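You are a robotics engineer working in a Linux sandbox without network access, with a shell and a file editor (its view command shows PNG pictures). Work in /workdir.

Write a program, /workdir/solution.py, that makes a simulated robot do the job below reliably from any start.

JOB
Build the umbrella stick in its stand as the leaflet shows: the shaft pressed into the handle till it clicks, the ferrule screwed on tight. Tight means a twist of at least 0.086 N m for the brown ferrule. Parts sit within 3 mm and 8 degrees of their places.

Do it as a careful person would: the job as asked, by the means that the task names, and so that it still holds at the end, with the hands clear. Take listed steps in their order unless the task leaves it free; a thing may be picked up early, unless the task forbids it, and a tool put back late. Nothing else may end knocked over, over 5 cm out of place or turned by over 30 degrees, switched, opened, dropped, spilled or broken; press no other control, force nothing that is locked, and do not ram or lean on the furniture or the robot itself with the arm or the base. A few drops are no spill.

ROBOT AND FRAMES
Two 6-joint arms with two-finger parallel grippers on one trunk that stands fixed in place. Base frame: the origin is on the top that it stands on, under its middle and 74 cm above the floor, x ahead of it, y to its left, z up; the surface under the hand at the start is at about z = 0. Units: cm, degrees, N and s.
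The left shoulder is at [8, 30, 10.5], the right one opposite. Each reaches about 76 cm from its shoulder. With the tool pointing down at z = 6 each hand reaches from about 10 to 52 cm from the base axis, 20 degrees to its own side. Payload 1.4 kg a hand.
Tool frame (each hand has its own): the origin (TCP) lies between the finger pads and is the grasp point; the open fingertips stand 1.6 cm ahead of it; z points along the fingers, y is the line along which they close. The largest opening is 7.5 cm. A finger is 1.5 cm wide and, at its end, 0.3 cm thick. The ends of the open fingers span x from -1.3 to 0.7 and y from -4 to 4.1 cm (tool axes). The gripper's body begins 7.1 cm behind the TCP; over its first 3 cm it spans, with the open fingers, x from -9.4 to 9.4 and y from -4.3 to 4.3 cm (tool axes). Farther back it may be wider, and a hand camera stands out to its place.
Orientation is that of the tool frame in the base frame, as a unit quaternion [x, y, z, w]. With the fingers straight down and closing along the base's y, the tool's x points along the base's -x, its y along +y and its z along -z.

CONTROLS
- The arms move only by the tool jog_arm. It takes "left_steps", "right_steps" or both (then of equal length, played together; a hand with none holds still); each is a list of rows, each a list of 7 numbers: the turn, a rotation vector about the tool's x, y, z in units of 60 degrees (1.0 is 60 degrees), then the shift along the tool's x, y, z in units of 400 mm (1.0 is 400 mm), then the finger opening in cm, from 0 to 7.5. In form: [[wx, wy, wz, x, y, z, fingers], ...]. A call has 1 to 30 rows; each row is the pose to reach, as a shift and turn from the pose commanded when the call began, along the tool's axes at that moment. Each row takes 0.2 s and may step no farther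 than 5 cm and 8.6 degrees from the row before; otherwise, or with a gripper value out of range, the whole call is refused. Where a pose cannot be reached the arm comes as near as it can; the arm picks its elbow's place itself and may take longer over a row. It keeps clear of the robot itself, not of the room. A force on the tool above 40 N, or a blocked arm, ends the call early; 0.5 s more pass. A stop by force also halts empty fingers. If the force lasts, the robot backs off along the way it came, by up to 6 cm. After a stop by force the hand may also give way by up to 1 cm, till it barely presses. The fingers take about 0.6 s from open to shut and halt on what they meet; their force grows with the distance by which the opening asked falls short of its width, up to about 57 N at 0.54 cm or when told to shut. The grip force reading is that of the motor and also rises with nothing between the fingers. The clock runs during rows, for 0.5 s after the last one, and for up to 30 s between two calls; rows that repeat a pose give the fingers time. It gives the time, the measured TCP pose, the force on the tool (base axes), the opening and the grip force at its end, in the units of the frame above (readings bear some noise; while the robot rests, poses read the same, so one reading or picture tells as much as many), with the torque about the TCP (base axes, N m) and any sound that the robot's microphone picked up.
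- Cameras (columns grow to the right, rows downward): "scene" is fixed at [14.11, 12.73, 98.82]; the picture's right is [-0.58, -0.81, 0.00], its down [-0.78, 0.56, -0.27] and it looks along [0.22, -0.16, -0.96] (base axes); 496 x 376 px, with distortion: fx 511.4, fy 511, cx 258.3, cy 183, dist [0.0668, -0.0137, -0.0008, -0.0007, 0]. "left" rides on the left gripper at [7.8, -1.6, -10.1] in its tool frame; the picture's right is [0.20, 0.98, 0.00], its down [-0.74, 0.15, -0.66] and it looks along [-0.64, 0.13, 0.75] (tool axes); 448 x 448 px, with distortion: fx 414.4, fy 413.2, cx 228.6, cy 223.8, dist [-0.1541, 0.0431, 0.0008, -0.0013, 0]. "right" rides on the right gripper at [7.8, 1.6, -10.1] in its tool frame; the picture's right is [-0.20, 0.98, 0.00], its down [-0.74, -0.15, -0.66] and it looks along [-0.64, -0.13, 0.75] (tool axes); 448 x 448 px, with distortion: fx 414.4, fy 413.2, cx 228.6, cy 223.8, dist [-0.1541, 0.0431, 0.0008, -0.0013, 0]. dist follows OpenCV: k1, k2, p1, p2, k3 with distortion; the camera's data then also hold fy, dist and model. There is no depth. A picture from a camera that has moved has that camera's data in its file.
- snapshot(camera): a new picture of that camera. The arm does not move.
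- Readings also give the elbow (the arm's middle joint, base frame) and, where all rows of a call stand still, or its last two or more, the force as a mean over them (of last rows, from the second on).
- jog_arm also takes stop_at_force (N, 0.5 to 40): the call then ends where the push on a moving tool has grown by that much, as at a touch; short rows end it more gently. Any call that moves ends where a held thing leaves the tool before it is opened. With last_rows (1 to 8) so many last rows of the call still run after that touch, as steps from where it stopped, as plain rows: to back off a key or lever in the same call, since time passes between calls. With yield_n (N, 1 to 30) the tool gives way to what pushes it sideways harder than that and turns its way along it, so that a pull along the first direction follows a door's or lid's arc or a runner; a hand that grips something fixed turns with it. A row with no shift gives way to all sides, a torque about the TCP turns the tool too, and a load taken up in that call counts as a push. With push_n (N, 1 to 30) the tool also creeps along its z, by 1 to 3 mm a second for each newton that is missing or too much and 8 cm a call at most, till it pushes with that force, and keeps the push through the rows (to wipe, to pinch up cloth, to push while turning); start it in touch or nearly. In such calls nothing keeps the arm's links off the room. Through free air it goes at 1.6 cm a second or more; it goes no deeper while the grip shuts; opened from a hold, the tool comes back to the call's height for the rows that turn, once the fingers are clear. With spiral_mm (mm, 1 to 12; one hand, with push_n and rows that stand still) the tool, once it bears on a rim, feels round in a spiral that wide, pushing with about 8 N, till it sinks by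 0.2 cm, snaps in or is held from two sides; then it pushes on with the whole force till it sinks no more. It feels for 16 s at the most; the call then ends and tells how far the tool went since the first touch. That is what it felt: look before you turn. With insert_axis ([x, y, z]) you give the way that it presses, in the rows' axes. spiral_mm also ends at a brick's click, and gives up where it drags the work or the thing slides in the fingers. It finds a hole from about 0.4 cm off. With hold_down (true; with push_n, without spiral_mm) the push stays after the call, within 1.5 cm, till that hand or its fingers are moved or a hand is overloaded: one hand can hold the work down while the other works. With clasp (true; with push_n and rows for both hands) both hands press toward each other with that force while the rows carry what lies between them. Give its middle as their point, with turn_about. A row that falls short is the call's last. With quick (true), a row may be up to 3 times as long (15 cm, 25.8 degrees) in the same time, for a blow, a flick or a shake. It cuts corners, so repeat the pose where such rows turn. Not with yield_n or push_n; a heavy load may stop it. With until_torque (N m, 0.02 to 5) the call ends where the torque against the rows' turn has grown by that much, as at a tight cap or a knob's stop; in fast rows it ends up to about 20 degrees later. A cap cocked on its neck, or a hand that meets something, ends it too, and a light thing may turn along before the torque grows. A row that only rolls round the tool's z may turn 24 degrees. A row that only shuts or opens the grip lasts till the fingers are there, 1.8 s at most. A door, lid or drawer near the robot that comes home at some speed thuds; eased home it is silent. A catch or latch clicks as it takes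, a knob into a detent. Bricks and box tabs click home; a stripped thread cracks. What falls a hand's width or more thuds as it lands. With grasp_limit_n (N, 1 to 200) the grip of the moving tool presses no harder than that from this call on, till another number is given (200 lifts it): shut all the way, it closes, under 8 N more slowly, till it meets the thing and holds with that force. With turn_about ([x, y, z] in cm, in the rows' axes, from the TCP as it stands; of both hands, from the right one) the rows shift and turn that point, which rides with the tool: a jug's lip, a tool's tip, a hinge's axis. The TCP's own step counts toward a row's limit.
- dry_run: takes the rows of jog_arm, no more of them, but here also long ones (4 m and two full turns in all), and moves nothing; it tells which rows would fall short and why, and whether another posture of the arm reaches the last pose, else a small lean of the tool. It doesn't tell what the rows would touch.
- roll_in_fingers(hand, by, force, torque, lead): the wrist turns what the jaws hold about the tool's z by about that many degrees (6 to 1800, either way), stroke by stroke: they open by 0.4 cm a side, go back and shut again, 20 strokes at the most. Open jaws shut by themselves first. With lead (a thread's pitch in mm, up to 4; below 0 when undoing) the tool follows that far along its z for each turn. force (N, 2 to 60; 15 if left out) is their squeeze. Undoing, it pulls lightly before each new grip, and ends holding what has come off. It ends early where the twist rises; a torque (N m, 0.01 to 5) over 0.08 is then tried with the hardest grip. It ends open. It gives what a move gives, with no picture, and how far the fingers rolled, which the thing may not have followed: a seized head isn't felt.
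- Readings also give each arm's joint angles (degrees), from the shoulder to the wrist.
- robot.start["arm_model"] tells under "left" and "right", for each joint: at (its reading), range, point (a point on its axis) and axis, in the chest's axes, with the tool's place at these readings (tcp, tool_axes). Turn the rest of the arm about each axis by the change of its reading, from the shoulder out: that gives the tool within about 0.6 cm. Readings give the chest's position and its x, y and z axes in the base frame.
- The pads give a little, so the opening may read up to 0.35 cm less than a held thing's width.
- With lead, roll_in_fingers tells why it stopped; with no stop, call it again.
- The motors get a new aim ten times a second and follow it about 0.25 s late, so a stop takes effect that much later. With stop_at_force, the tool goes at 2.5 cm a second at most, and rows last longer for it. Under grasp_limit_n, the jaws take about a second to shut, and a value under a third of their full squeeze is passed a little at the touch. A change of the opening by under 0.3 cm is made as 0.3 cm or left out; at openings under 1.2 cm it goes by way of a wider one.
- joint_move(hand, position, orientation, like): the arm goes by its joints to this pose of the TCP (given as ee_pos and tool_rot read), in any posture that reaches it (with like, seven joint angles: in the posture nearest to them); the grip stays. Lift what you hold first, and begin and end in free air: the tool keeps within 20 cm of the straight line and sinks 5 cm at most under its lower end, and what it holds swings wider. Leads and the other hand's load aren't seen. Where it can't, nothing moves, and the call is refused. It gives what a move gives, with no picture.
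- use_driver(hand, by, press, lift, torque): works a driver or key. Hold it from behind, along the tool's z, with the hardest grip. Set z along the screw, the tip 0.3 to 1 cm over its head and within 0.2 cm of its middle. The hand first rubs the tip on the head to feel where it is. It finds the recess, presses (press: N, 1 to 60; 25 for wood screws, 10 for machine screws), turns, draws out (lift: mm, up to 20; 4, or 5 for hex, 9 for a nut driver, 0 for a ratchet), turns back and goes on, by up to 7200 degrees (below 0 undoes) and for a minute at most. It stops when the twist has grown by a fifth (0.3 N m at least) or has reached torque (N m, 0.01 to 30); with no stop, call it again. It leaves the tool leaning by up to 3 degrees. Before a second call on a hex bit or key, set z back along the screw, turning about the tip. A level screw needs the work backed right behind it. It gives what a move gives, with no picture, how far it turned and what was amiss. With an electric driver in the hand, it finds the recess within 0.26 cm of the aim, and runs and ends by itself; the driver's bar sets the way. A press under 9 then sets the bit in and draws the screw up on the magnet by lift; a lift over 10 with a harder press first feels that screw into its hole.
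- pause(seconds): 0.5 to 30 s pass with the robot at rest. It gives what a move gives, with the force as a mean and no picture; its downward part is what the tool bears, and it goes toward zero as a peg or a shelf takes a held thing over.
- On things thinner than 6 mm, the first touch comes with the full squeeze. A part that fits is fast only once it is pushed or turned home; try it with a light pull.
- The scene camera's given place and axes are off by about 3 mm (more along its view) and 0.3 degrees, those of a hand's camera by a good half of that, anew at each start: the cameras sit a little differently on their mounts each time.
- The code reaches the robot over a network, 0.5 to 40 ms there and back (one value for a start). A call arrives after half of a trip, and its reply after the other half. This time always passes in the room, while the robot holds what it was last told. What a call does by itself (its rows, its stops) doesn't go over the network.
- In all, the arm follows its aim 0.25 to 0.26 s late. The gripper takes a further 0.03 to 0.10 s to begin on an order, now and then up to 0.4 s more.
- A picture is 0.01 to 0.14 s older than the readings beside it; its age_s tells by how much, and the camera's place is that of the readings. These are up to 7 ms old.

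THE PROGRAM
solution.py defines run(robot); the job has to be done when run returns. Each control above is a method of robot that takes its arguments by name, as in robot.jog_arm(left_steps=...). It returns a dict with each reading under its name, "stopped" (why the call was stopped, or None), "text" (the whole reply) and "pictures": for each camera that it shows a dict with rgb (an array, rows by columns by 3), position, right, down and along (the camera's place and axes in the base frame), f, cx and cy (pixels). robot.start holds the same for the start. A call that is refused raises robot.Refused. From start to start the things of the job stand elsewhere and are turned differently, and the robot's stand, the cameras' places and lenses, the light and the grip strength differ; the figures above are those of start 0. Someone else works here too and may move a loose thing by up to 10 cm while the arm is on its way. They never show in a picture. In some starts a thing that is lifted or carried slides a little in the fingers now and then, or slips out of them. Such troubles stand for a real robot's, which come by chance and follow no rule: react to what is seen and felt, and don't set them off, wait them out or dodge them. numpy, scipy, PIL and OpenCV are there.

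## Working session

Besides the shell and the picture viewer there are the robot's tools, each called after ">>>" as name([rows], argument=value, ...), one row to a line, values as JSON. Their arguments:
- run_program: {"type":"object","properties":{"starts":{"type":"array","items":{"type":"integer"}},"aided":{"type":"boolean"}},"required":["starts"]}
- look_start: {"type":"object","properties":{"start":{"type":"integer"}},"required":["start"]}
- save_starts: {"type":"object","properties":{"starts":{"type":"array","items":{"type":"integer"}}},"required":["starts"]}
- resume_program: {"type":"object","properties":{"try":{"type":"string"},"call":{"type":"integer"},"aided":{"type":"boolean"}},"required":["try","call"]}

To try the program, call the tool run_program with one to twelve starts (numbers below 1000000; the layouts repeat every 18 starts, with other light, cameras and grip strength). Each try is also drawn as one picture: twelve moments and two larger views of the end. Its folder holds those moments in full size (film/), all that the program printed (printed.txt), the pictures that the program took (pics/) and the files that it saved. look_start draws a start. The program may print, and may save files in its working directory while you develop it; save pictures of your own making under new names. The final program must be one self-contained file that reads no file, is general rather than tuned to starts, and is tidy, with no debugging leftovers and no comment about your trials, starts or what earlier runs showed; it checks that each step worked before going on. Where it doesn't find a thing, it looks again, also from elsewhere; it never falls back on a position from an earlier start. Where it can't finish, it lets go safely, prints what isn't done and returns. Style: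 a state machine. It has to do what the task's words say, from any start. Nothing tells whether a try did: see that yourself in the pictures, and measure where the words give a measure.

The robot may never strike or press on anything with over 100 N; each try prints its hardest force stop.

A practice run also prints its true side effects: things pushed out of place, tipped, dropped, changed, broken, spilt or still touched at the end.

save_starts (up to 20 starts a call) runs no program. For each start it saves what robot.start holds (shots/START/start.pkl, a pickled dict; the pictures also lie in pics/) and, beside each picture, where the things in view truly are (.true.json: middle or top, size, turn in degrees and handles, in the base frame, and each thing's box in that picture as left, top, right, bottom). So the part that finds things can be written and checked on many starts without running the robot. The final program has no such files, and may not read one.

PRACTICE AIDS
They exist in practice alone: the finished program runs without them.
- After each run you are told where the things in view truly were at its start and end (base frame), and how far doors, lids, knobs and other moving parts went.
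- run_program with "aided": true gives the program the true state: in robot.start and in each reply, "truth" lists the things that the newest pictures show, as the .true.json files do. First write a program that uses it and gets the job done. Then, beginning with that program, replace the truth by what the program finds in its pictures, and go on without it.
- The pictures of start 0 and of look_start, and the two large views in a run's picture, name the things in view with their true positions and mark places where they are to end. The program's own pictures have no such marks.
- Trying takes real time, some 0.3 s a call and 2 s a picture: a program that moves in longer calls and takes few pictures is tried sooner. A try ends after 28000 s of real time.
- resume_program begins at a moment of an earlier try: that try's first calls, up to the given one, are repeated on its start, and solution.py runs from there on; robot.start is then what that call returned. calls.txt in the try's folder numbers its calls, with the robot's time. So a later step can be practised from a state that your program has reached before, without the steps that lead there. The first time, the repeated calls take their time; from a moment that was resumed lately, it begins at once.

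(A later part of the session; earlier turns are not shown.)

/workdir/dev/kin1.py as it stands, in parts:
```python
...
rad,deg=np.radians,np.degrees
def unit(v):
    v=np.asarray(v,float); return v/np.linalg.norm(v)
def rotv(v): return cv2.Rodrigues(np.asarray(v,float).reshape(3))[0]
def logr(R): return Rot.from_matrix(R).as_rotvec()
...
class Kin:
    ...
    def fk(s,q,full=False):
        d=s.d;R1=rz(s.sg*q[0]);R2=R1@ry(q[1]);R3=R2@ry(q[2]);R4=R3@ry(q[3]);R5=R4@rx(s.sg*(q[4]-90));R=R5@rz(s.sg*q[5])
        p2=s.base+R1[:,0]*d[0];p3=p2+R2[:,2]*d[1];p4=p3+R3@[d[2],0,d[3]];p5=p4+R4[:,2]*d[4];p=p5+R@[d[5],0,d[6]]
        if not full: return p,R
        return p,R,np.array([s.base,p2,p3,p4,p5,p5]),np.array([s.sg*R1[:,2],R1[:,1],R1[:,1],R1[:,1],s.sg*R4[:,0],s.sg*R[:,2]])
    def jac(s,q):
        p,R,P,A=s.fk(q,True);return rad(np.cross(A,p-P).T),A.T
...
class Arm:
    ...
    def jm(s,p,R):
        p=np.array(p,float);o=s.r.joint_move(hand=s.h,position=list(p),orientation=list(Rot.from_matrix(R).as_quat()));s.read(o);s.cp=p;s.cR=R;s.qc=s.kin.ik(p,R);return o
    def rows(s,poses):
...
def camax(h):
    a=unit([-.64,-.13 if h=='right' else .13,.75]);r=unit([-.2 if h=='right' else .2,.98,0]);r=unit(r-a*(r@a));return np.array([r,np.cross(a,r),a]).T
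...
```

>>> run_program(starts=[1,19,37])

```text
start 1: the program ran to its end; ended at 233 s after 145 calls; force stops 0; side effects: none; picture: runs/007_start1/film.png
truly, at the start (base frame, cm): square blue handle middle [46.9, -0.4, 2.8], turned 97.0 degrees; yellow tip cup middle [49.1, 9.6, 0.9], turned -48.0 degrees; buffer spring middle [43.8, 7.6, 1.3], turned 91.0 degrees; slim runner middle [47.4, -8.3, 2.2], turned 112.0 degrees; white stop sleeve middle [25.6, -3.3, 1.1], turned 94.0 degrees; top notch middle [25.1, 1.6, 0.7], turned 119.0 degrees; green felt washer middle [37.4, -11.1, 2.1], turned -96.0 degrees; red rosette middle [22.2, 23.8, 2.1], turned -84.0 degrees; silver top cap middle [23.9, -15.7, 2.3], turned -96.0 degrees; short shaft middle [35.1, 25.2, 9.7], turned -84.0 degrees; brown ferrule middle [46.1, -14.0, 1.9], turned -28.0 degrees; red upper shell middle [40.8, -31.0, 1.8], turned -90.0 degrees; teal upper shell middle [40.8, -25.5, 1.8], turned -90.0 degrees; yellow upper shell middle [40.8, -36.5, 1.8], turned -90.0 degrees; shell board middle [35.0, -31.0, 0.5], turned -90.0 degrees; teal lower shell middle [29.6, -31.0, 1.7], turned -90.0 degrees
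truly, at the end (base frame, cm): square blue handle middle [46.9, -0.4, 2.8], turned 97.0 degrees; yellow tip cup middle [49.1, 9.6, 0.9], turned -48.0 degrees; buffer spring middle [43.8, 7.6, 1.3], turned 91.0 degrees; slim runner middle [47.4, -8.3, 2.2], turned 112.0 degrees; white stop sleeve middle [25.6, -3.3, 1.1], turned 94.0 degrees; top notch middle [25.1, 1.6, 0.7], turned 119.0 degrees; green felt washer middle [37.4, -11.1, 2.1], turned -96.0 degrees; red rosette middle [22.2, 23.8, 2.1], turned -84.0 degrees; silver top cap middle [23.9, -15.7, 2.3], turned -96.0 degrees; short shaft middle [35.1, 25.2, 9.7], turned -84.0 degrees; brown ferrule middle [46.1, -14.0, 1.9], turned -28.0 degrees; peg board middle [30.7, -13.4, 1.1], turned -96.0 degrees; teal upper shell middle [40.8, -25.5, 1.8], turned -90.0 degrees; stick leaflet middle [63.4, 4.5, 13.3], turned -90.0 degrees; yellow lower shell middle [29.6, -25.5, 1.7], turned -90.0 degrees; peg board middle [29.0, 21.5, 2.0], turned -84.0 degrees

start 19: the program ran to its end; ended at 235 s after 145 calls; force stops 0; side effects: none; picture: runs/007_start19/film.png
truly, at the start (base frame, cm): square blue handle middle [46.9, -0.4, 2.8], turned 97.0 degrees; yellow tip cup middle [49.1, 9.6, 0.9], turned -48.0 degrees; buffer spring middle [43.8, 7.6, 1.3], turned 91.0 degrees; slim runner middle [47.4, -8.3, 2.2], turned 112.0 degrees; white stop sleeve middle [25.6, -3.3, 1.1], turned 94.0 degrees; top notch middle [25.1, 1.6, 0.7], turned 119.0 degrees; green felt washer middle [37.4, -11.1, 2.1], turned -96.0 degrees; red rosette middle [22.2, 23.8, 2.1], turned -84.0 degrees; silver top cap middle [23.9, -15.7, 2.3], turned -96.0 degrees; short shaft middle [35.1, 25.2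, 9.7], turned -84.0 degrees; brown ferrule middle [46.1, -14.0, 1.9], turned -28.0 degrees; red upper shell middle [40.8, -31.0, 1.8], turned -90.0 degrees; teal upper shell middle [40.8, -25.5, 1.8], turned -90.0 degrees; yellow upper shell middle [40.8, -36.5, 1.8], turned -90.0 degrees; shell board middle [35.0, -31.0, 0.5], turned -90.0 degrees; teal lower shell middle [29.6, -31.0, 1.7], turned -90.0 degrees
truly, at the end (base frame, cm): square blue handle middle [46.9, -0.4, 2.8], turned 97.0 degrees; yellow tip cup middle [49.1, 9.6, 0.9], turned -48.0 degrees; buffer spring middle [43.8, 7.6, 1.3], turned 91.0 degrees; slim runner middle [47.4, -8.3, 2.2], turned 112.0 degrees; white stop sleeve middle [25.6, -3.3, 1.1], turned 94.0 degrees; top notch middle [25.1, 1.6, 0.7], turned 119.0 degrees; green felt washer middle [37.4, -11.1, 2.1], turned -96.0 degrees; red rosette middle [22.2, 23.8, 2.1], turned -84.0 degrees; silver top cap middle [23.9, -15.7, 2.3], turned -96.0 degrees; short shaft middle [35.1, 25.2, 9.7], turned -84.0 degrees; brown ferrule middle [46.1, -14.0, 1.9], turned -28.0 degrees; peg board middle [30.7, -13.4, 1.1], turned -96.0 degrees; teal upper shell middle [40.8, -25.5, 1.8], turned -90.0 degrees; stick leaflet middle [63.4, 4.5, 13.3], turned -90.0 degrees; yellow lower shell middle [29.6, -25.5, 1.7], turned -90.0 degrees; peg board middle [29.0, 21.5, 2.0], turned -84.0 degrees

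start 37: the program ran to its end; ended at 235 s after 145 calls; force stops 0; side effects: none; picture: runs/007_start37/film.png
truly, at the start (base frame, cm): square blue handle middle [46.9, -0.4, 2.8], turned 97.0 degrees; yellow tip cup middle [49.1, 9.6, 0.9], turned -48.0 degrees; buffer spring middle [43.8, 7.6, 1.3], turned 91.0 degrees; slim runner middle [47.4, -8.3, 2.2], turned 112.0 degrees; white stop sleeve middle [25.6, -3.3, 1.1], turned 94.0 degrees; top notch middle [25.1, 1.6, 0.7], turned 119.0 degrees; green felt washer middle [37.4, -11.1, 2.1], turned -96.0 degrees; red rosette middle [22.2, 23.8, 2.1], turned -84.0 degrees; silver top cap middle [23.9, -15.7, 2.3], turned -96.0 degrees; short shaft middle [35.1, 25.2, 9.7], turned -84.0 degrees; brown ferrule middle [46.1, -14.0, 1.9], turned -28.0 degrees; red upper shell middle [40.8, -31.0, 1.8], turned -90.0 degrees; teal upper shell middle [40.8, -25.5, 1.8], turned -90.0 degrees; yellow upper shell middle [40.8, -36.5, 1.8], turned -90.0 degrees; shell board middle [35.0, -31.0, 0.5], turned -90.0 degrees; teal lower shell middle [29.6, -31.0, 1.7], turned -90.0 degrees
truly, at the end (base frame, cm): square blue handle middle [46.9, -0.4, 2.8], turned 97.0 degrees; yellow tip cup middle [49.1, 9.6, 0.9], turned -48.0 degrees; buffer spring middle [43.8, 7.6, 1.3], turned 91.0 degrees; slim runner middle [47.4, -8.3, 2.2], turned 112.0 degrees; white stop sleeve middle [25.6, -3.3, 1.1], turned 94.0 degrees; top notch middle [25.1, 1.6, 0.7], turned 119.0 degrees; green felt washer middle [37.4, -11.1, 2.1], turned -96.0 degrees; red rosette middle [22.2, 23.8, 2.1], turned -84.0 degrees; silver top cap middle [23.9, -15.7, 2.3], turned -96.0 degrees; short shaft middle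 [35.1, 25.2, 9.7], turned -84.0 degrees; brown ferrule middle [46.1, -14.0, 1.9], turned -28.0 degrees; peg board middle [30.7, -13.4, 1.1], turned -96.0 degrees; teal upper shell middle [40.8, -25.5, 1.8], turned -90.0 degrees; stick leaflet middle [63.4, 4.5, 13.3], turned -90.0 degrees; yellow lower shell middle [29.6, -25.5, 1.7], turned -90.0 degrees; peg board middle [29.0, 21.5, 2.0], turned -84.0 degrees
```

```bash
cd /workdir; cat > dev/lm.py <<'EOF'
import pickle,cv2,numpy as np
def load(d): return pickle.load(open(d+'/log.pkl','rb'))
def up(p): return np.ascontiguousarray(p['rgb'][::-1,::-1,::-1])
def mont(ims,cols,out='v/a.png',sc=1,labels=None):
    ims=[cv2.resize(i,None,fx=sc,fy=sc,interpolation=cv2.INTER_CUBIC if sc>1 else cv2.INTER_AREA) if sc!=1 else i.copy() for i in ims]
    if labels is not None:
        for i,l in zip(ims,labels): cv2.putText(i,str(l),(3,14),0,0.45,(0,0,0),3);cv2.putText(i,str(l),(3,14),0,0.45,(0,255,255),1)
    h=max(i.shape[0] for i in ims);w=max(i.shape[1] for i in ims)
    ims=[cv2.copyMakeBorder(i,0,h-i.shape[0],0,w-i.shape[1],0) for i in ims]
    while len(ims)%cols: ims.append(np.zeros_like(ims[0]))
    cv2.imwrite(out,np.vstack([np.hstack(ims[i:i+cols]) for i in range(0,len(ims),cols)]))
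EOF
python3 -c "
import sys;sys.path.insert(0,'dev')
from lm import *
st,L=load('runs/007_start1')
S=[(i,l) for i,l in enumerate(L) if l['tag']!='cal']
mont([up(l['pic']) for i,l in S],4,labels=[(i,l['w']) for i,l in S])
"
```

```text
(no output)
```

View /workdir/v/a.png

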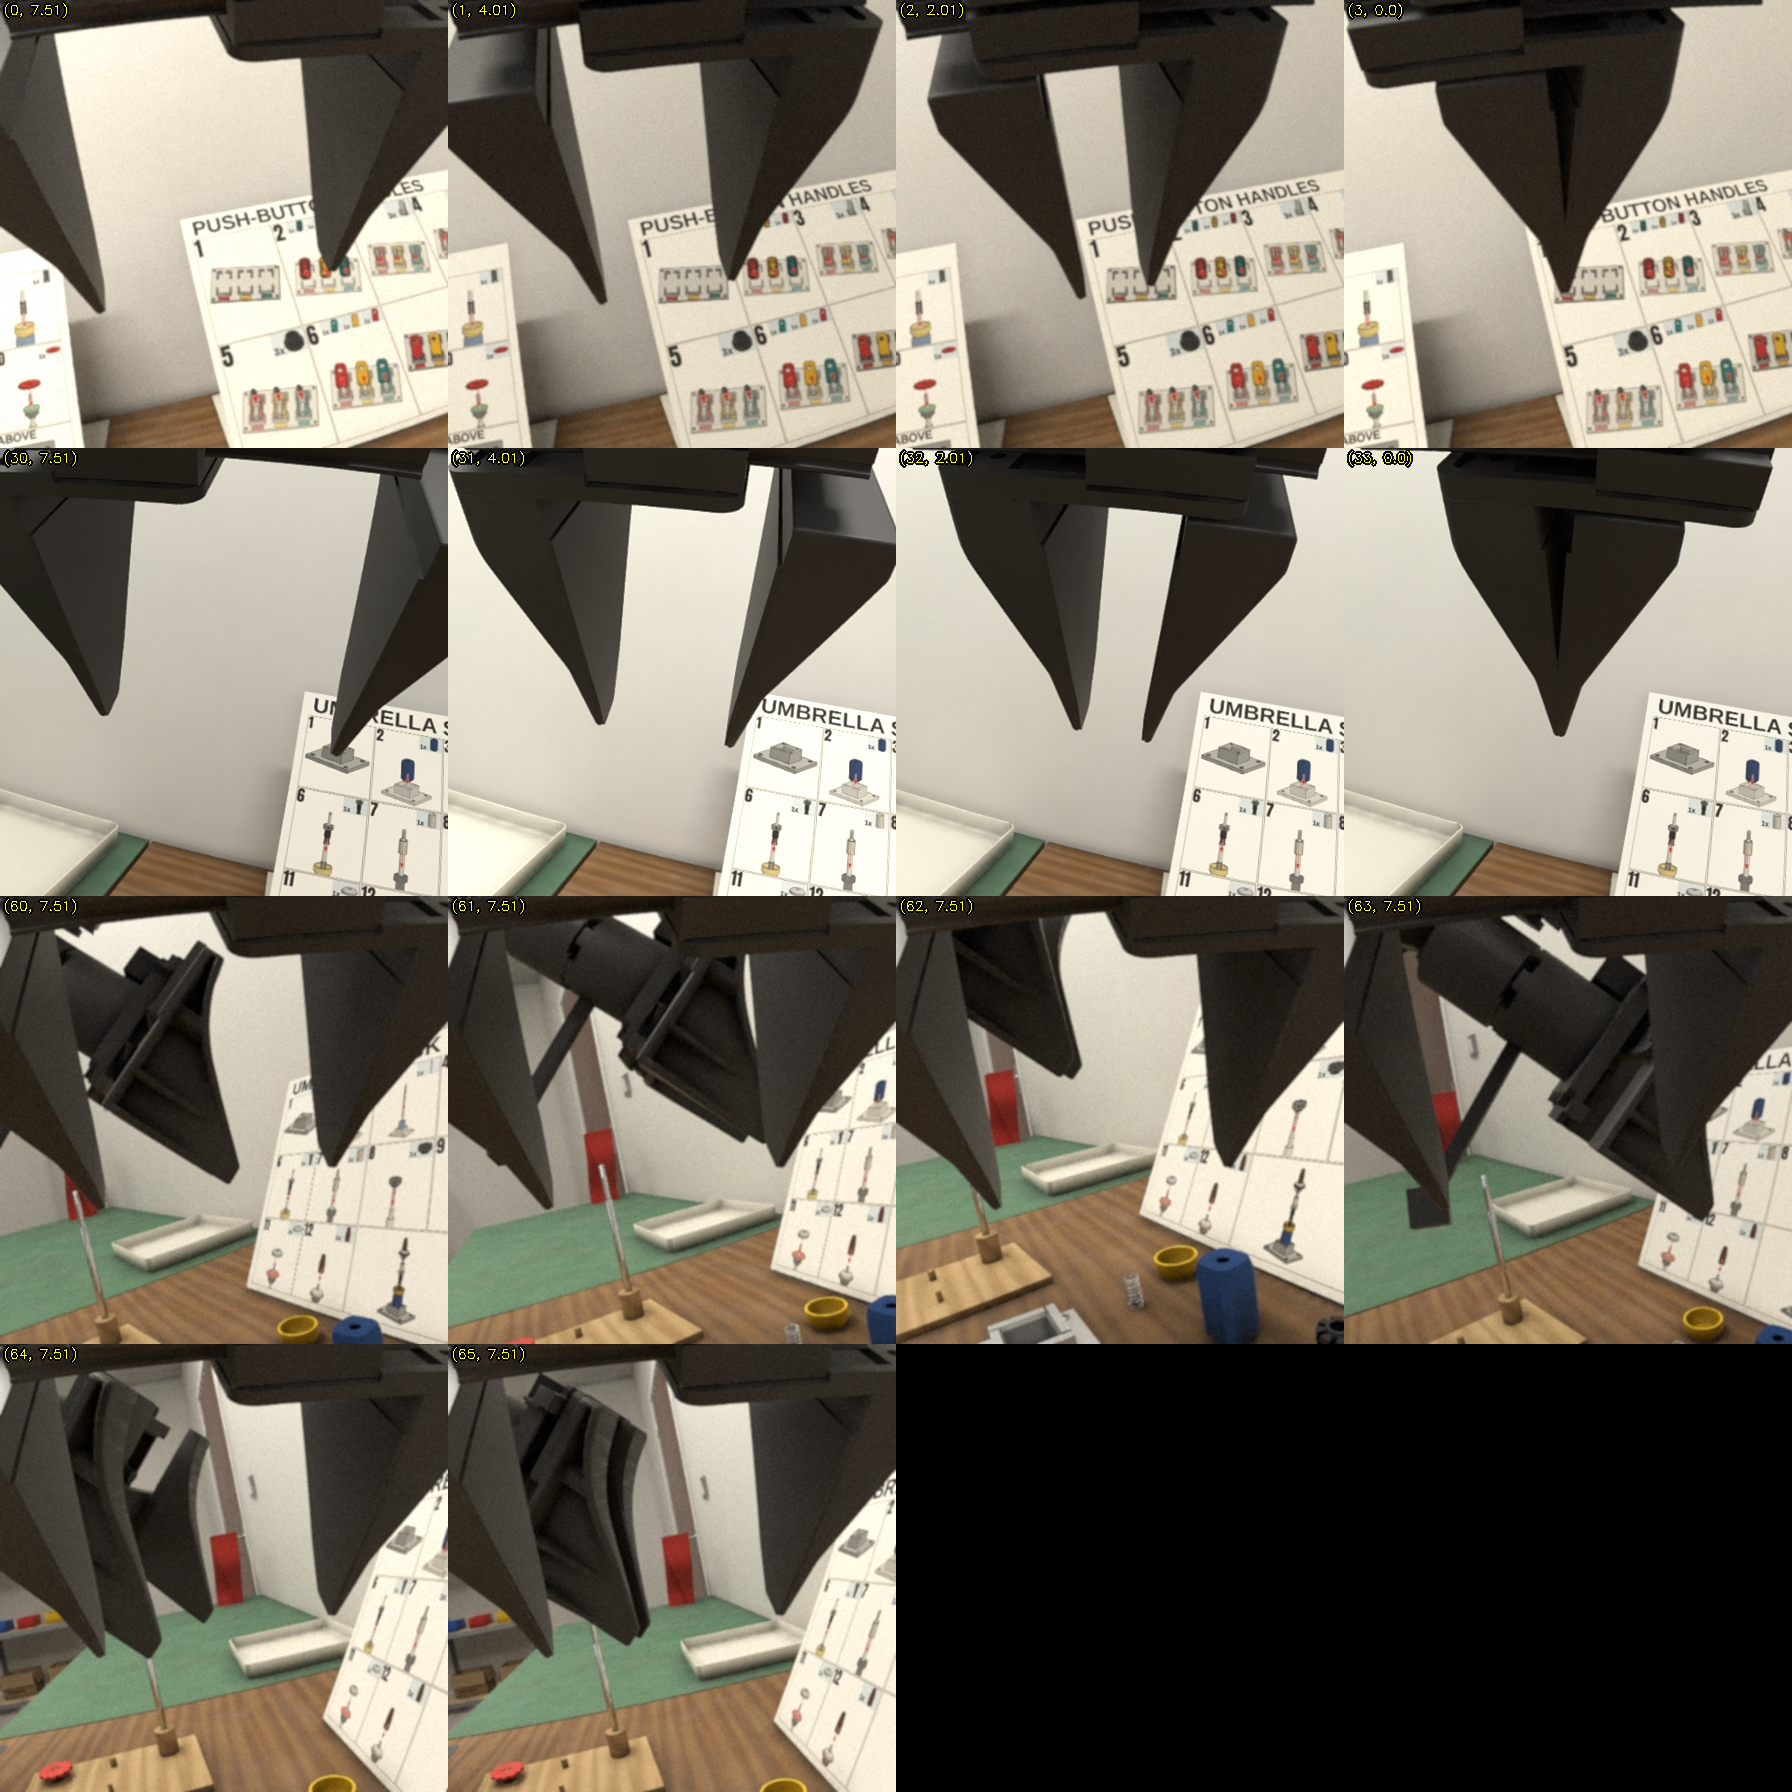

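```bash
cd /workdir; cat > dev/ba.py <<'EOF'
import sys;sys.path.insert(0,'dev')
from lm import *;from kin1 import *
import scipy.sparse as sp, scipy.sparse.linalg as spl
np.set_printoptions(precision=2,suppress=True,linewidth=170)
def camR(p): return Rot.from_matrix(np.array([p['right'],p['down'],p['along']]).T).as_matrix()
def K(p): return np.array([[p['f'],0,p['cx']],[0,p['fy'],p['cy']],[0,0,1]])
def run(d):
    st,L=load(d);L=[l for l in L if l['tag']=='cal']
    sift=cv2.SIFT_create(1500,contrastThreshold=0.02);F=[]
    for l in L:
        p=l['pic'];g=cv2.cvtColor(p['rgb'],cv2.COLOR_RGB2GRAY)
        fm=np.median([cv2.cvtColor(m['pic']['rgb'],cv2.COLOR_RGB2GRAY) for m in L if m['h']==l['h']],0)<70
        k,de=sift.detectAndCompute(g,(cv2.dilate(fm.astype(np.uint8),np.ones((15,15)))==0).astype(np.uint8))
        x=cv2.undistortPoints(np.array([a.pt for a in k])[:,None]-0.25,K(p),p['dist'])[:,0];F.append((x,de))
    C=[np.array(l['pic']['position']) for l in L];R=[camR(l['pic']) for l in L]
    par={}
    def find(a):
        while par.setdefault(a,a)!=a: par[a]=par[par[a]];a=par[a]
        return a
    bf=cv2.BFMatcher()
    for i in range(len(L)):
        for j in range(i):
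            m=[a for a,b in bf.knnMatch(F[i][1],F[j][1],k=2) if a.distance<.7*b.distance]
            if len(m)<20: continue
            a=F[i][0][[x.queryIdx for x in m]];b=F[j][0][[x.trainIdx for x in m]]
            E,ok=cv2.findEssentialMat(a,b,np.eye(3),cv2.RANSAC,.999,.7/414)
            if ok.sum()<18: continue
            for x,o in zip(m,ok[:,0]):
                if o: par[find((i,x.queryIdx))]=find((j,x.trainIdx))
    T={}
    for a in list(par): T.setdefault(find(a),[]).append(a)
    T=[t for t in T.values() if len(t)>=4 and len({a[0] for a in t})==len(t)]
    X=[];ci=[];pi=[];uv=[]
    for t in T:
        A=np.zeros((3,3));b=np.zeros(3)
        for i,k in t:
            v=unit(R[i]@np.r_[F[i][0][k],1]);P=np.eye(3)-np.outer(v,v);A+=P;b+=P@C[i]
        x=np.linalg.solve(A,b)
        if not(40<x[0]<80 and -3<x[2]<35): continue
        for i,k in t: ci.append(i);pi.append(len(X));uv.append(F[i][0][k])
        X.append(x)
    X=np.array(X);ci=np.array(ci);pi=np.array(pi);uv=np.array(uv);C=np.array(C);R=np.array(R);C0=C.copy();R0=R.copy();n=len(C);N=len(ci)
    for it in range(30):
        D=X[pi]-C[ci];Y=np.einsum('nji,nj->ni',R[ci],D);r=(Y[:,:2]/Y[:,2:]-uv)*414
        s=max(0.5,30*.7**it);w=1/np.sqrt(1+(r**2).sum(1)/s**2)/0.4
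        Jy=np.zeros((N,2,3));Jy[:,0,0]=Jy[:,1,1]=1/Y[:,2];Jy[:,:,2]=-Y[:,:2]/Y[:,2:]**2;Jx=414*np.einsum('nak,njk->naj',Jy,R[ci])*w[:,None,None]
        Jw=np.cross(Jx,D[:,None,:])
        V=np.concatenate([-Jx,Jw,Jx],2);cols=np.concatenate([ci[:,None]*6+np.arange(6),n*6+pi[:,None]*3+np.arange(3)],1)
        J=sp.csr_matrix((V.ravel(),(np.repeat(np.arange(2*N),9),np.repeat(cols,2,0).ravel())),shape=(2*N,6*n+3*len(X)))
        pw=np.r_[np.tile([1/1.]*3+[1/.07]*3,n),np.full(3*len(X),.01)]**2
        pr=np.r_[np.hstack([C-C0,[logr(a@b.T) for a,b in zip(R,R0)]]).ravel(),np.zeros(3*len(X))]
        dx=-spl.spsolve((J.T@J+sp.diags(pw)).tocsc(),J.T@(r*w[:,None]).ravel()+pw*pr)
        c=dx[:6*n].reshape(n,6);C+=c[:,:3];R=np.array([rotv(a[3:])@b for a,b in zip(c,R)]);X+=dx[6*n:].reshape(-1,3)
    e=np.linalg.norm(r,axis=1);print(d,len(X),N,np.median(e))
    out=[dict(h=l['h'],q=l['q'],qc=l['qc'],C=C[i],R=R[i],C0=C0[i],R0=R0[i],n=int(((ci==i)&(e<1)).sum()),p=l['p'],Rt=l['R']) for i,l in enumerate(L)]
    pickle.dump((out,X),open(d+'/ba.pkl','wb'));return out
if __name__=='__main__':
  for d in sys.argv[1:]:
    out=run(d)
    for h in('right','left'):
        O=[o for o in out if o['h']==h and o['n']>25]
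        E=np.array([np.r_[o['Rt'].T@(o['C']-o['C0']),o['Rt'].T@deg(logr(o['R']@o['R0'].T))] for o in O]);print(h,len(O),E.mean(0),E.std(0))
        M=np.array([np.r_[o['Rt'].T@(o['C0']-o['p']),deg(logr(camax(h).T@o['Rt'].T@o['R0']))] for o in O]);print('   mount',M.mean(0),M.std(0))
EOF
time python3 dev/ba.py runs/007_start1 runs/007_start19 runs/007_start37
```

```text
runs/007_start1 1131 11901 0.23561347961399007
right 26 [-0.32  0.37  0.13  0.55  0.51  2.72] [0.19 0.13 0.11 0.31 0.46 0.35]
   mount [ 7.8   1.65 -9.93 -0.05 -0.09  0.14] [0.03 0.04 0.02 0.07 0.04 0.05]
left 26 [ 0.15 -0.52  0.01 -0.82 -1.45 -1.88] [0.21 0.14 0.18 0.49 0.2  0.28]
   mount [  7.85  -1.69 -10.1   -0.06   0.2   -0.09] [0.03 0.03 0.03 0.05 0.05 0.04]
runs/007_start19 1114 12016 0.22336764663351613
right 26 [-0.17  0.5   0.11  0.62  0.49  2.59] [0.2  0.2  0.13 0.32 0.42 0.3 ]
   mount [ 7.77  1.62 -9.97  0.11 -0.18  0.14] [0.02 0.04 0.01 0.05 0.06 0.05]
left 26 [ 0.02 -0.59  0.07 -0.92 -1.54 -2.18] [0.21 0.15 0.2  0.47 0.26 0.27]
   mount [  7.86  -1.62 -10.13   0.1    0.17  -0.16] [0.02 0.03 0.02 0.04 0.05 0.04]
runs/007_start37 1108 12256 0.2045827548948712
right 26 [-0.28  0.53  0.27  0.71  0.51  2.74] [0.21 0.26 0.15 0.34 0.47 0.32]
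   mount [  7.86   1.55 -10.01  -0.03  -0.15   0.12] [0.03 0.05 0.02 0.04 0.05 0.05]
left 26 [ 0.09 -0.7  -0.08 -0.74 -1.51 -2.  ] [0.21 0.14 0.17 0.46 0.21 0.28]
   mount [  7.74  -1.53 -10.04  -0.02   0.16  -0.1 ] [0.03 0.02 0.02 0.05 0.05 0.04]
real	2m57.569s
user	3m0.235s
sys	0m7.761s
```

```bash
cd /workdir; cat > dev/fit.py <<'EOF'
import sys;sys.path.insert(0,'dev')
from kin1 import *
from scipy.optimize import least_squares
np.set_printoptions(precision=2,suppress=True,linewidth=170)
def grav(k,q):
    p,R,P,A=k.fk(q,True)
    cm=[(1.3,(P[1]+P[2])/2,1),(1.0,(P[2]+P[3])/2,2),(.45,P[3]*.4+P[4]*.6,3),(.4,P[4],4),(.6,P[4]+R[:,2]*7,5)]
    return np.array([sum(m*A[j]@np.cross(c-P[j],[0,0,-.0981]) for m,c,i in cm if i>=j) for j in range(6)])
def fit(d,use):
    out,X=pickle.load(open(d+'/ba.pkl','rb'));H=('right','left');KK={h:Kin(h) for h in H}
    mount={h:(np.mean([o['Rt'].T@(o['C0']-o['p']) for o in out if o['h']==h],0),Rot.from_matrix([o['Rt'].T@o['R0'] for o in out if o['h']==h]).mean().as_matrix()) for h in H}
    for o in out: o['g']=grav(KK[o['h']],o['q'])
    NP=30
    def res(x,raw=False):
        G=rotv(rad(x[3:6]));r=[]
        for o in out:
            y=x[7+NP*H.index(o['h']):][:NP];k=KK[o['h']]
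            q=o['q']+y[:6]+y[6:12]*o['g']+y[12:18]*np.tanh((o['qc']-o['q'])/.2)
            p,R=k.fk(q);mp,mR=mount[o['h']];c=p+R@(mp+y[18:21]);Rc=R@rotv(rad(y[21:24]))@mR
            B=rotv(rad(y[27:30]));c=B@(c-k.base)+k.base+y[24:27];Rc=B@Rc
            C=G@(o['C']-[35,0,15])*(1+x[6]/100)+[35,0,15]+x[:3]
            r.append(np.r_[R.T@(C-c),R.T@deg(logr(G@o['R']@Rc.T))])
        r=np.array(r)
        if raw: return r
        s=np.r_[[5]*6,[2 if 'g' in use else 1e-4]*6,[1 if 'b' in use else 1e-4]*6,([1]*3+[3]*3) if 'm' in use else [.17]*6,[.5 if 'B' in use else 1e-4]*6]
        return np.r_[(r/[.05,.05,.05,.1,.1,.1]).ravel(),x[7:]/np.tile(s,2)]
    x=least_squares(res,np.zeros(7+2*NP),max_nfev=8).x;r=res(x,True)
    print(d,use,'gauge',x[:7],'res',r.std(0))
    for i,h in enumerate(H):
        y=x[7+NP*i:][:NP];print('  ',h,'off',y[:6],*(['g',y[6:12]] if 'g' in use else []),*(['b',y[12:18]] if 'b' in use else []),'m',y[18:24],*(['B',y[24:]] if 'B' in use else []))
    return r
if __name__=='__main__':
  for u in ('','g','gb','gbm','gbmB'): fit('runs/007_start1',u)
  for d in ('runs/007_start19','runs/007_start37'): fit(d,'gb')
EOF
time python3 dev/fit.py
```

```text
runs/007_start1  gauge [-0.06 -1.04 -0.26 -0.97  0.36 -0.74 -1.75] res [0.05 0.07 0.06 0.14 0.14 0.16]
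   right off [-0.88  0.08  1.15  0.32  0.92  2.39] m [-0.31 -0.15 -0.21 -0.11  0.18  0.03]
   left off [ 1.28  0.41  0.58 -1.98  0.9   2.56] m [-0.19 -0.    0.08 -0.14 -0.08  0.  ]
runs/007_start1 g gauge [-0.1  -1.08 -0.4  -1.05  0.64 -0.8  -1.54] res [0.05 0.07 0.05 0.11 0.1  0.16]
   right off [-0.95 -0.08 -0.19  0.4   0.85  2.44] g [-0.    0.04  0.22  0.37  1.79 -0.  ] m [-0.27 -0.15 -0.14 -0.1   0.14  0.03]
   left off [ 1.3  -0.03 -0.36 -2.07  0.84  2.64] g [ 0.    0.06  0.2   0.19  1.11 -0.  ] m [-0.2  -0.    0.15 -0.11  0.    0.  ]
runs/007_start1 gb gauge [-0.14 -1.03 -0.35 -1.05  0.63 -0.77 -1.86] res [0.04 0.04 0.04 0.07 0.06 0.08]
   right off [-0.85  0.06  0.49  0.42  0.86  2.5 ] g [0.   0.04 0.07 0.37 1.14 0.  ] b [-0.18 -0.06 -0.03 -0.07 -0.17 -0.15] m [-0.27 -0.17 -0.19 -0.11  0.11  0.03]
   left off [ 1.23  0.14  0.27 -2.11  0.89  2.61] g [ 0.    0.05  0.06  0.23  1.13 -0.  ] b [-0.15 -0.05 -0.03 -0.06 -0.06 -0.11] m [-0.16  0.04  0.06 -0.06  0.01 -0.01]
runs/007_start1 gbm gauge [-0.13 -1.03 -0.35 -1.05  0.64 -0.77 -1.88] res [0.04 0.04 0.04 0.07 0.06 0.08]
   right off [-0.85  0.07  0.54  0.4   0.87  1.86] g [-0.    0.04  0.06  0.36  1.14  0.  ] b [-0.18 -0.06 -0.03 -0.07 -0.17 -0.15] m [-0.3  -0.04 -0.19 -0.12  0.12  0.67]
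   left off [ 1.24  0.14  0.21 -2.09  0.88  2.07] g [-0.    0.05  0.07  0.22  1.14  0.  ] b [-0.15 -0.05 -0.03 -0.06 -0.06 -0.11] m [-0.19 -0.08  0.07 -0.07  0.01 -0.55]
runs/007_start1 gbmB gauge [-0.1  -1.   -0.46 -1.    0.76 -0.68 -1.74] res [0.03 0.04 0.04 0.07 0.06 0.08]
   right off [-0.74  0.2   0.26  0.36  0.91  1.88] g [-0.    0.05  0.1   0.33  1.19 -0.  ] b [-0.19 -0.05 -0.   -0.06 -0.17 -0.15] m [-0.28 -0.02 -0.16 -0.11  0.13  0.65] B [ 0.02 -0.08  0.    0.12  0.11 -0.01]
   left off [ 1.2   0.43 -0.27 -2.05  0.89  2.15] g [0.   0.05 0.14 0.18 1.55 0.  ] b [-0.15 -0.04 -0.03 -0.06 -0.06 -0.11] m [-0.18 -0.1   0.1  -0.11  0.06 -0.53] B [-0.02  0.08 -0.   -0.12 -0.11 -0.01]
runs/007_start19 gb gauge [-0.37 -1.28 -0.36 -1.15  0.42 -0.79 -1.68] res [0.03 0.04 0.03 0.05 0.06 0.06]
   right off [-0.92  0.16  0.09  0.56  0.89  2.24] g [-0.    0.03  0.13  0.26  1.09 -0.  ] b [-0.18 -0.05 -0.05 -0.05 -0.12 -0.09] m [ 0.18 -0.07 -0.38  0.03 -0.09  0.02]
   left off [ 1.31  0.4   0.28 -2.27  0.9   3.  ] g [ 0.    0.05  0.01  0.53  0.61 -0.  ] b [-0.18 -0.05 -0.04 -0.05 -0.07 -0.09] m [-0.01 -0.12  0.   -0.06 -0.23  0.02]
runs/007_start37 gb gauge [-0.46 -1.09 -0.35 -0.96  0.6  -0.83 -1.83] res [0.02 0.03 0.03 0.04 0.05 0.05]
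   right off [-0.92  0.19  0.34  0.48  0.86  2.57] g [-0.    0.04  0.09  0.3   1.53  0.  ] b [-0.19 -0.05 -0.04 -0.05 -0.08 -0.08] m [ 0.07  0.04 -0.25 -0.03 -0.02 -0.  ]
   left off [ 1.29  0.37  0.11 -2.16  0.86  2.71] g [-0.    0.04  0.07  0.22  0.8  -0.  ] b [-0.18 -0.04 -0.02 -0.05 -0.05 -0.08] m [ 0.06 -0.16 -0.25 -0.01 -0.06  0.03]
real	0m27.695s
user	0m31.077s
sys	0m0.167s
```

```bash
cd /workdir
python3 -c "
import sys,glob;sys.path.insert(0,'dev')
from lm import *;from kin1 import *
np.set_printoptions(precision=2,suppress=True,linewidth=170)
S=sorted(int(d.split('/')[1]) for d in glob.glob('shots/*'))
for h in ('right','left'):
    ims=[];M=[]
    for s in S:
        st=pickle.load(open(f'shots/{s}/start.pkl','rb'));p=st['pictures'][h];R=Rot.from_quat(st[h+'_tool_rot']).as_matrix()
        Rc=np.array([p['right'],p['down'],p['along']]).T
        M.append(np.r_[R.T@(p['position']-st[h+'_ee_pos']),deg(logr(camax(h).T@R.T@Rc)),p['f'],p['cx'],p['cy']])
        x,y=(343,137) if h=='right' else (113,146)
        c=cv2.resize(p['rgb'][y-15:y+25,x-20:x+20,::-1],None,fx=3,fy=3,interpolation=cv2.INTER_CUBIC);cv2.drawMarker(c,(60,45),(0,255,0),0,10);ims.append(c)
    print(np.mean(M,0),np.std(M,0));mont(ims,13,f'v/{h}.png',labels=S)
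cv2.imwrite('v/a.png',np.vstack([cv2.imread('v/right.png'),cv2.imread('v/left.png')]))
# stiffness
log=pickle.load(open('runs/004_start1/log.pkl','rb'))
for h in ('right','left'):
    k=Kin(h);L=[l for l in log if l[0]==h];T=[];D=[]
    for l in L:
        Jp,Jr=k.jac(l[3]);T.append(deg(Jp).T@l[6]/100+Jr.T@l[7]);D.append(rad(l[2]-l[3]))
    T=np.array(T);D=np.array(D);print([np.polyfit(D[:,j],T[:,j],1).round(2) for j in range(6)],[np.corrcoef(D[:,j],T[:,j])[0,1].round(2) for j in range(6)])
"
```

```text
[  7.76   1.61  -9.97   0.02  -0.14   0.11 414.4  228.6  223.8 ] [0.06 0.06 0.03 0.07 0.07 0.06 0.   0.   0.  ]
[  7.77  -1.61 -10.06   0.03   0.11  -0.13 414.4  228.6  223.8 ] [0.08 0.07 0.02 0.07 0.08 0.06 0.   0.   0.  ]
[array([-26.42,   0.01]), array([-1.16, -0.1 ]), array([-61.73,  -0.45]), array([ 2.14, -0.03]), array([-2.31,  0.01]), array([-3.33, -0.  ])] [np.float64(-0.31), np.float64(-0.02), np.float64(-0.67), np.float64(0.04), np.float64(-0.12), np.float64(-0.44)]
[array([-19.75,  -0.05]), array([-1.78,  0.1 ]), array([-58.69,   0.26]), array([-20.45,   0.2 ]), array([-1.49,  0.02]), array([-3.04, -0.01])] [np.float64(-0.21), np.float64(-0.04), np.float64(-0.79), np.float64(-0.4), np.float64(-0.09), np.float64(-0.4)]
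```

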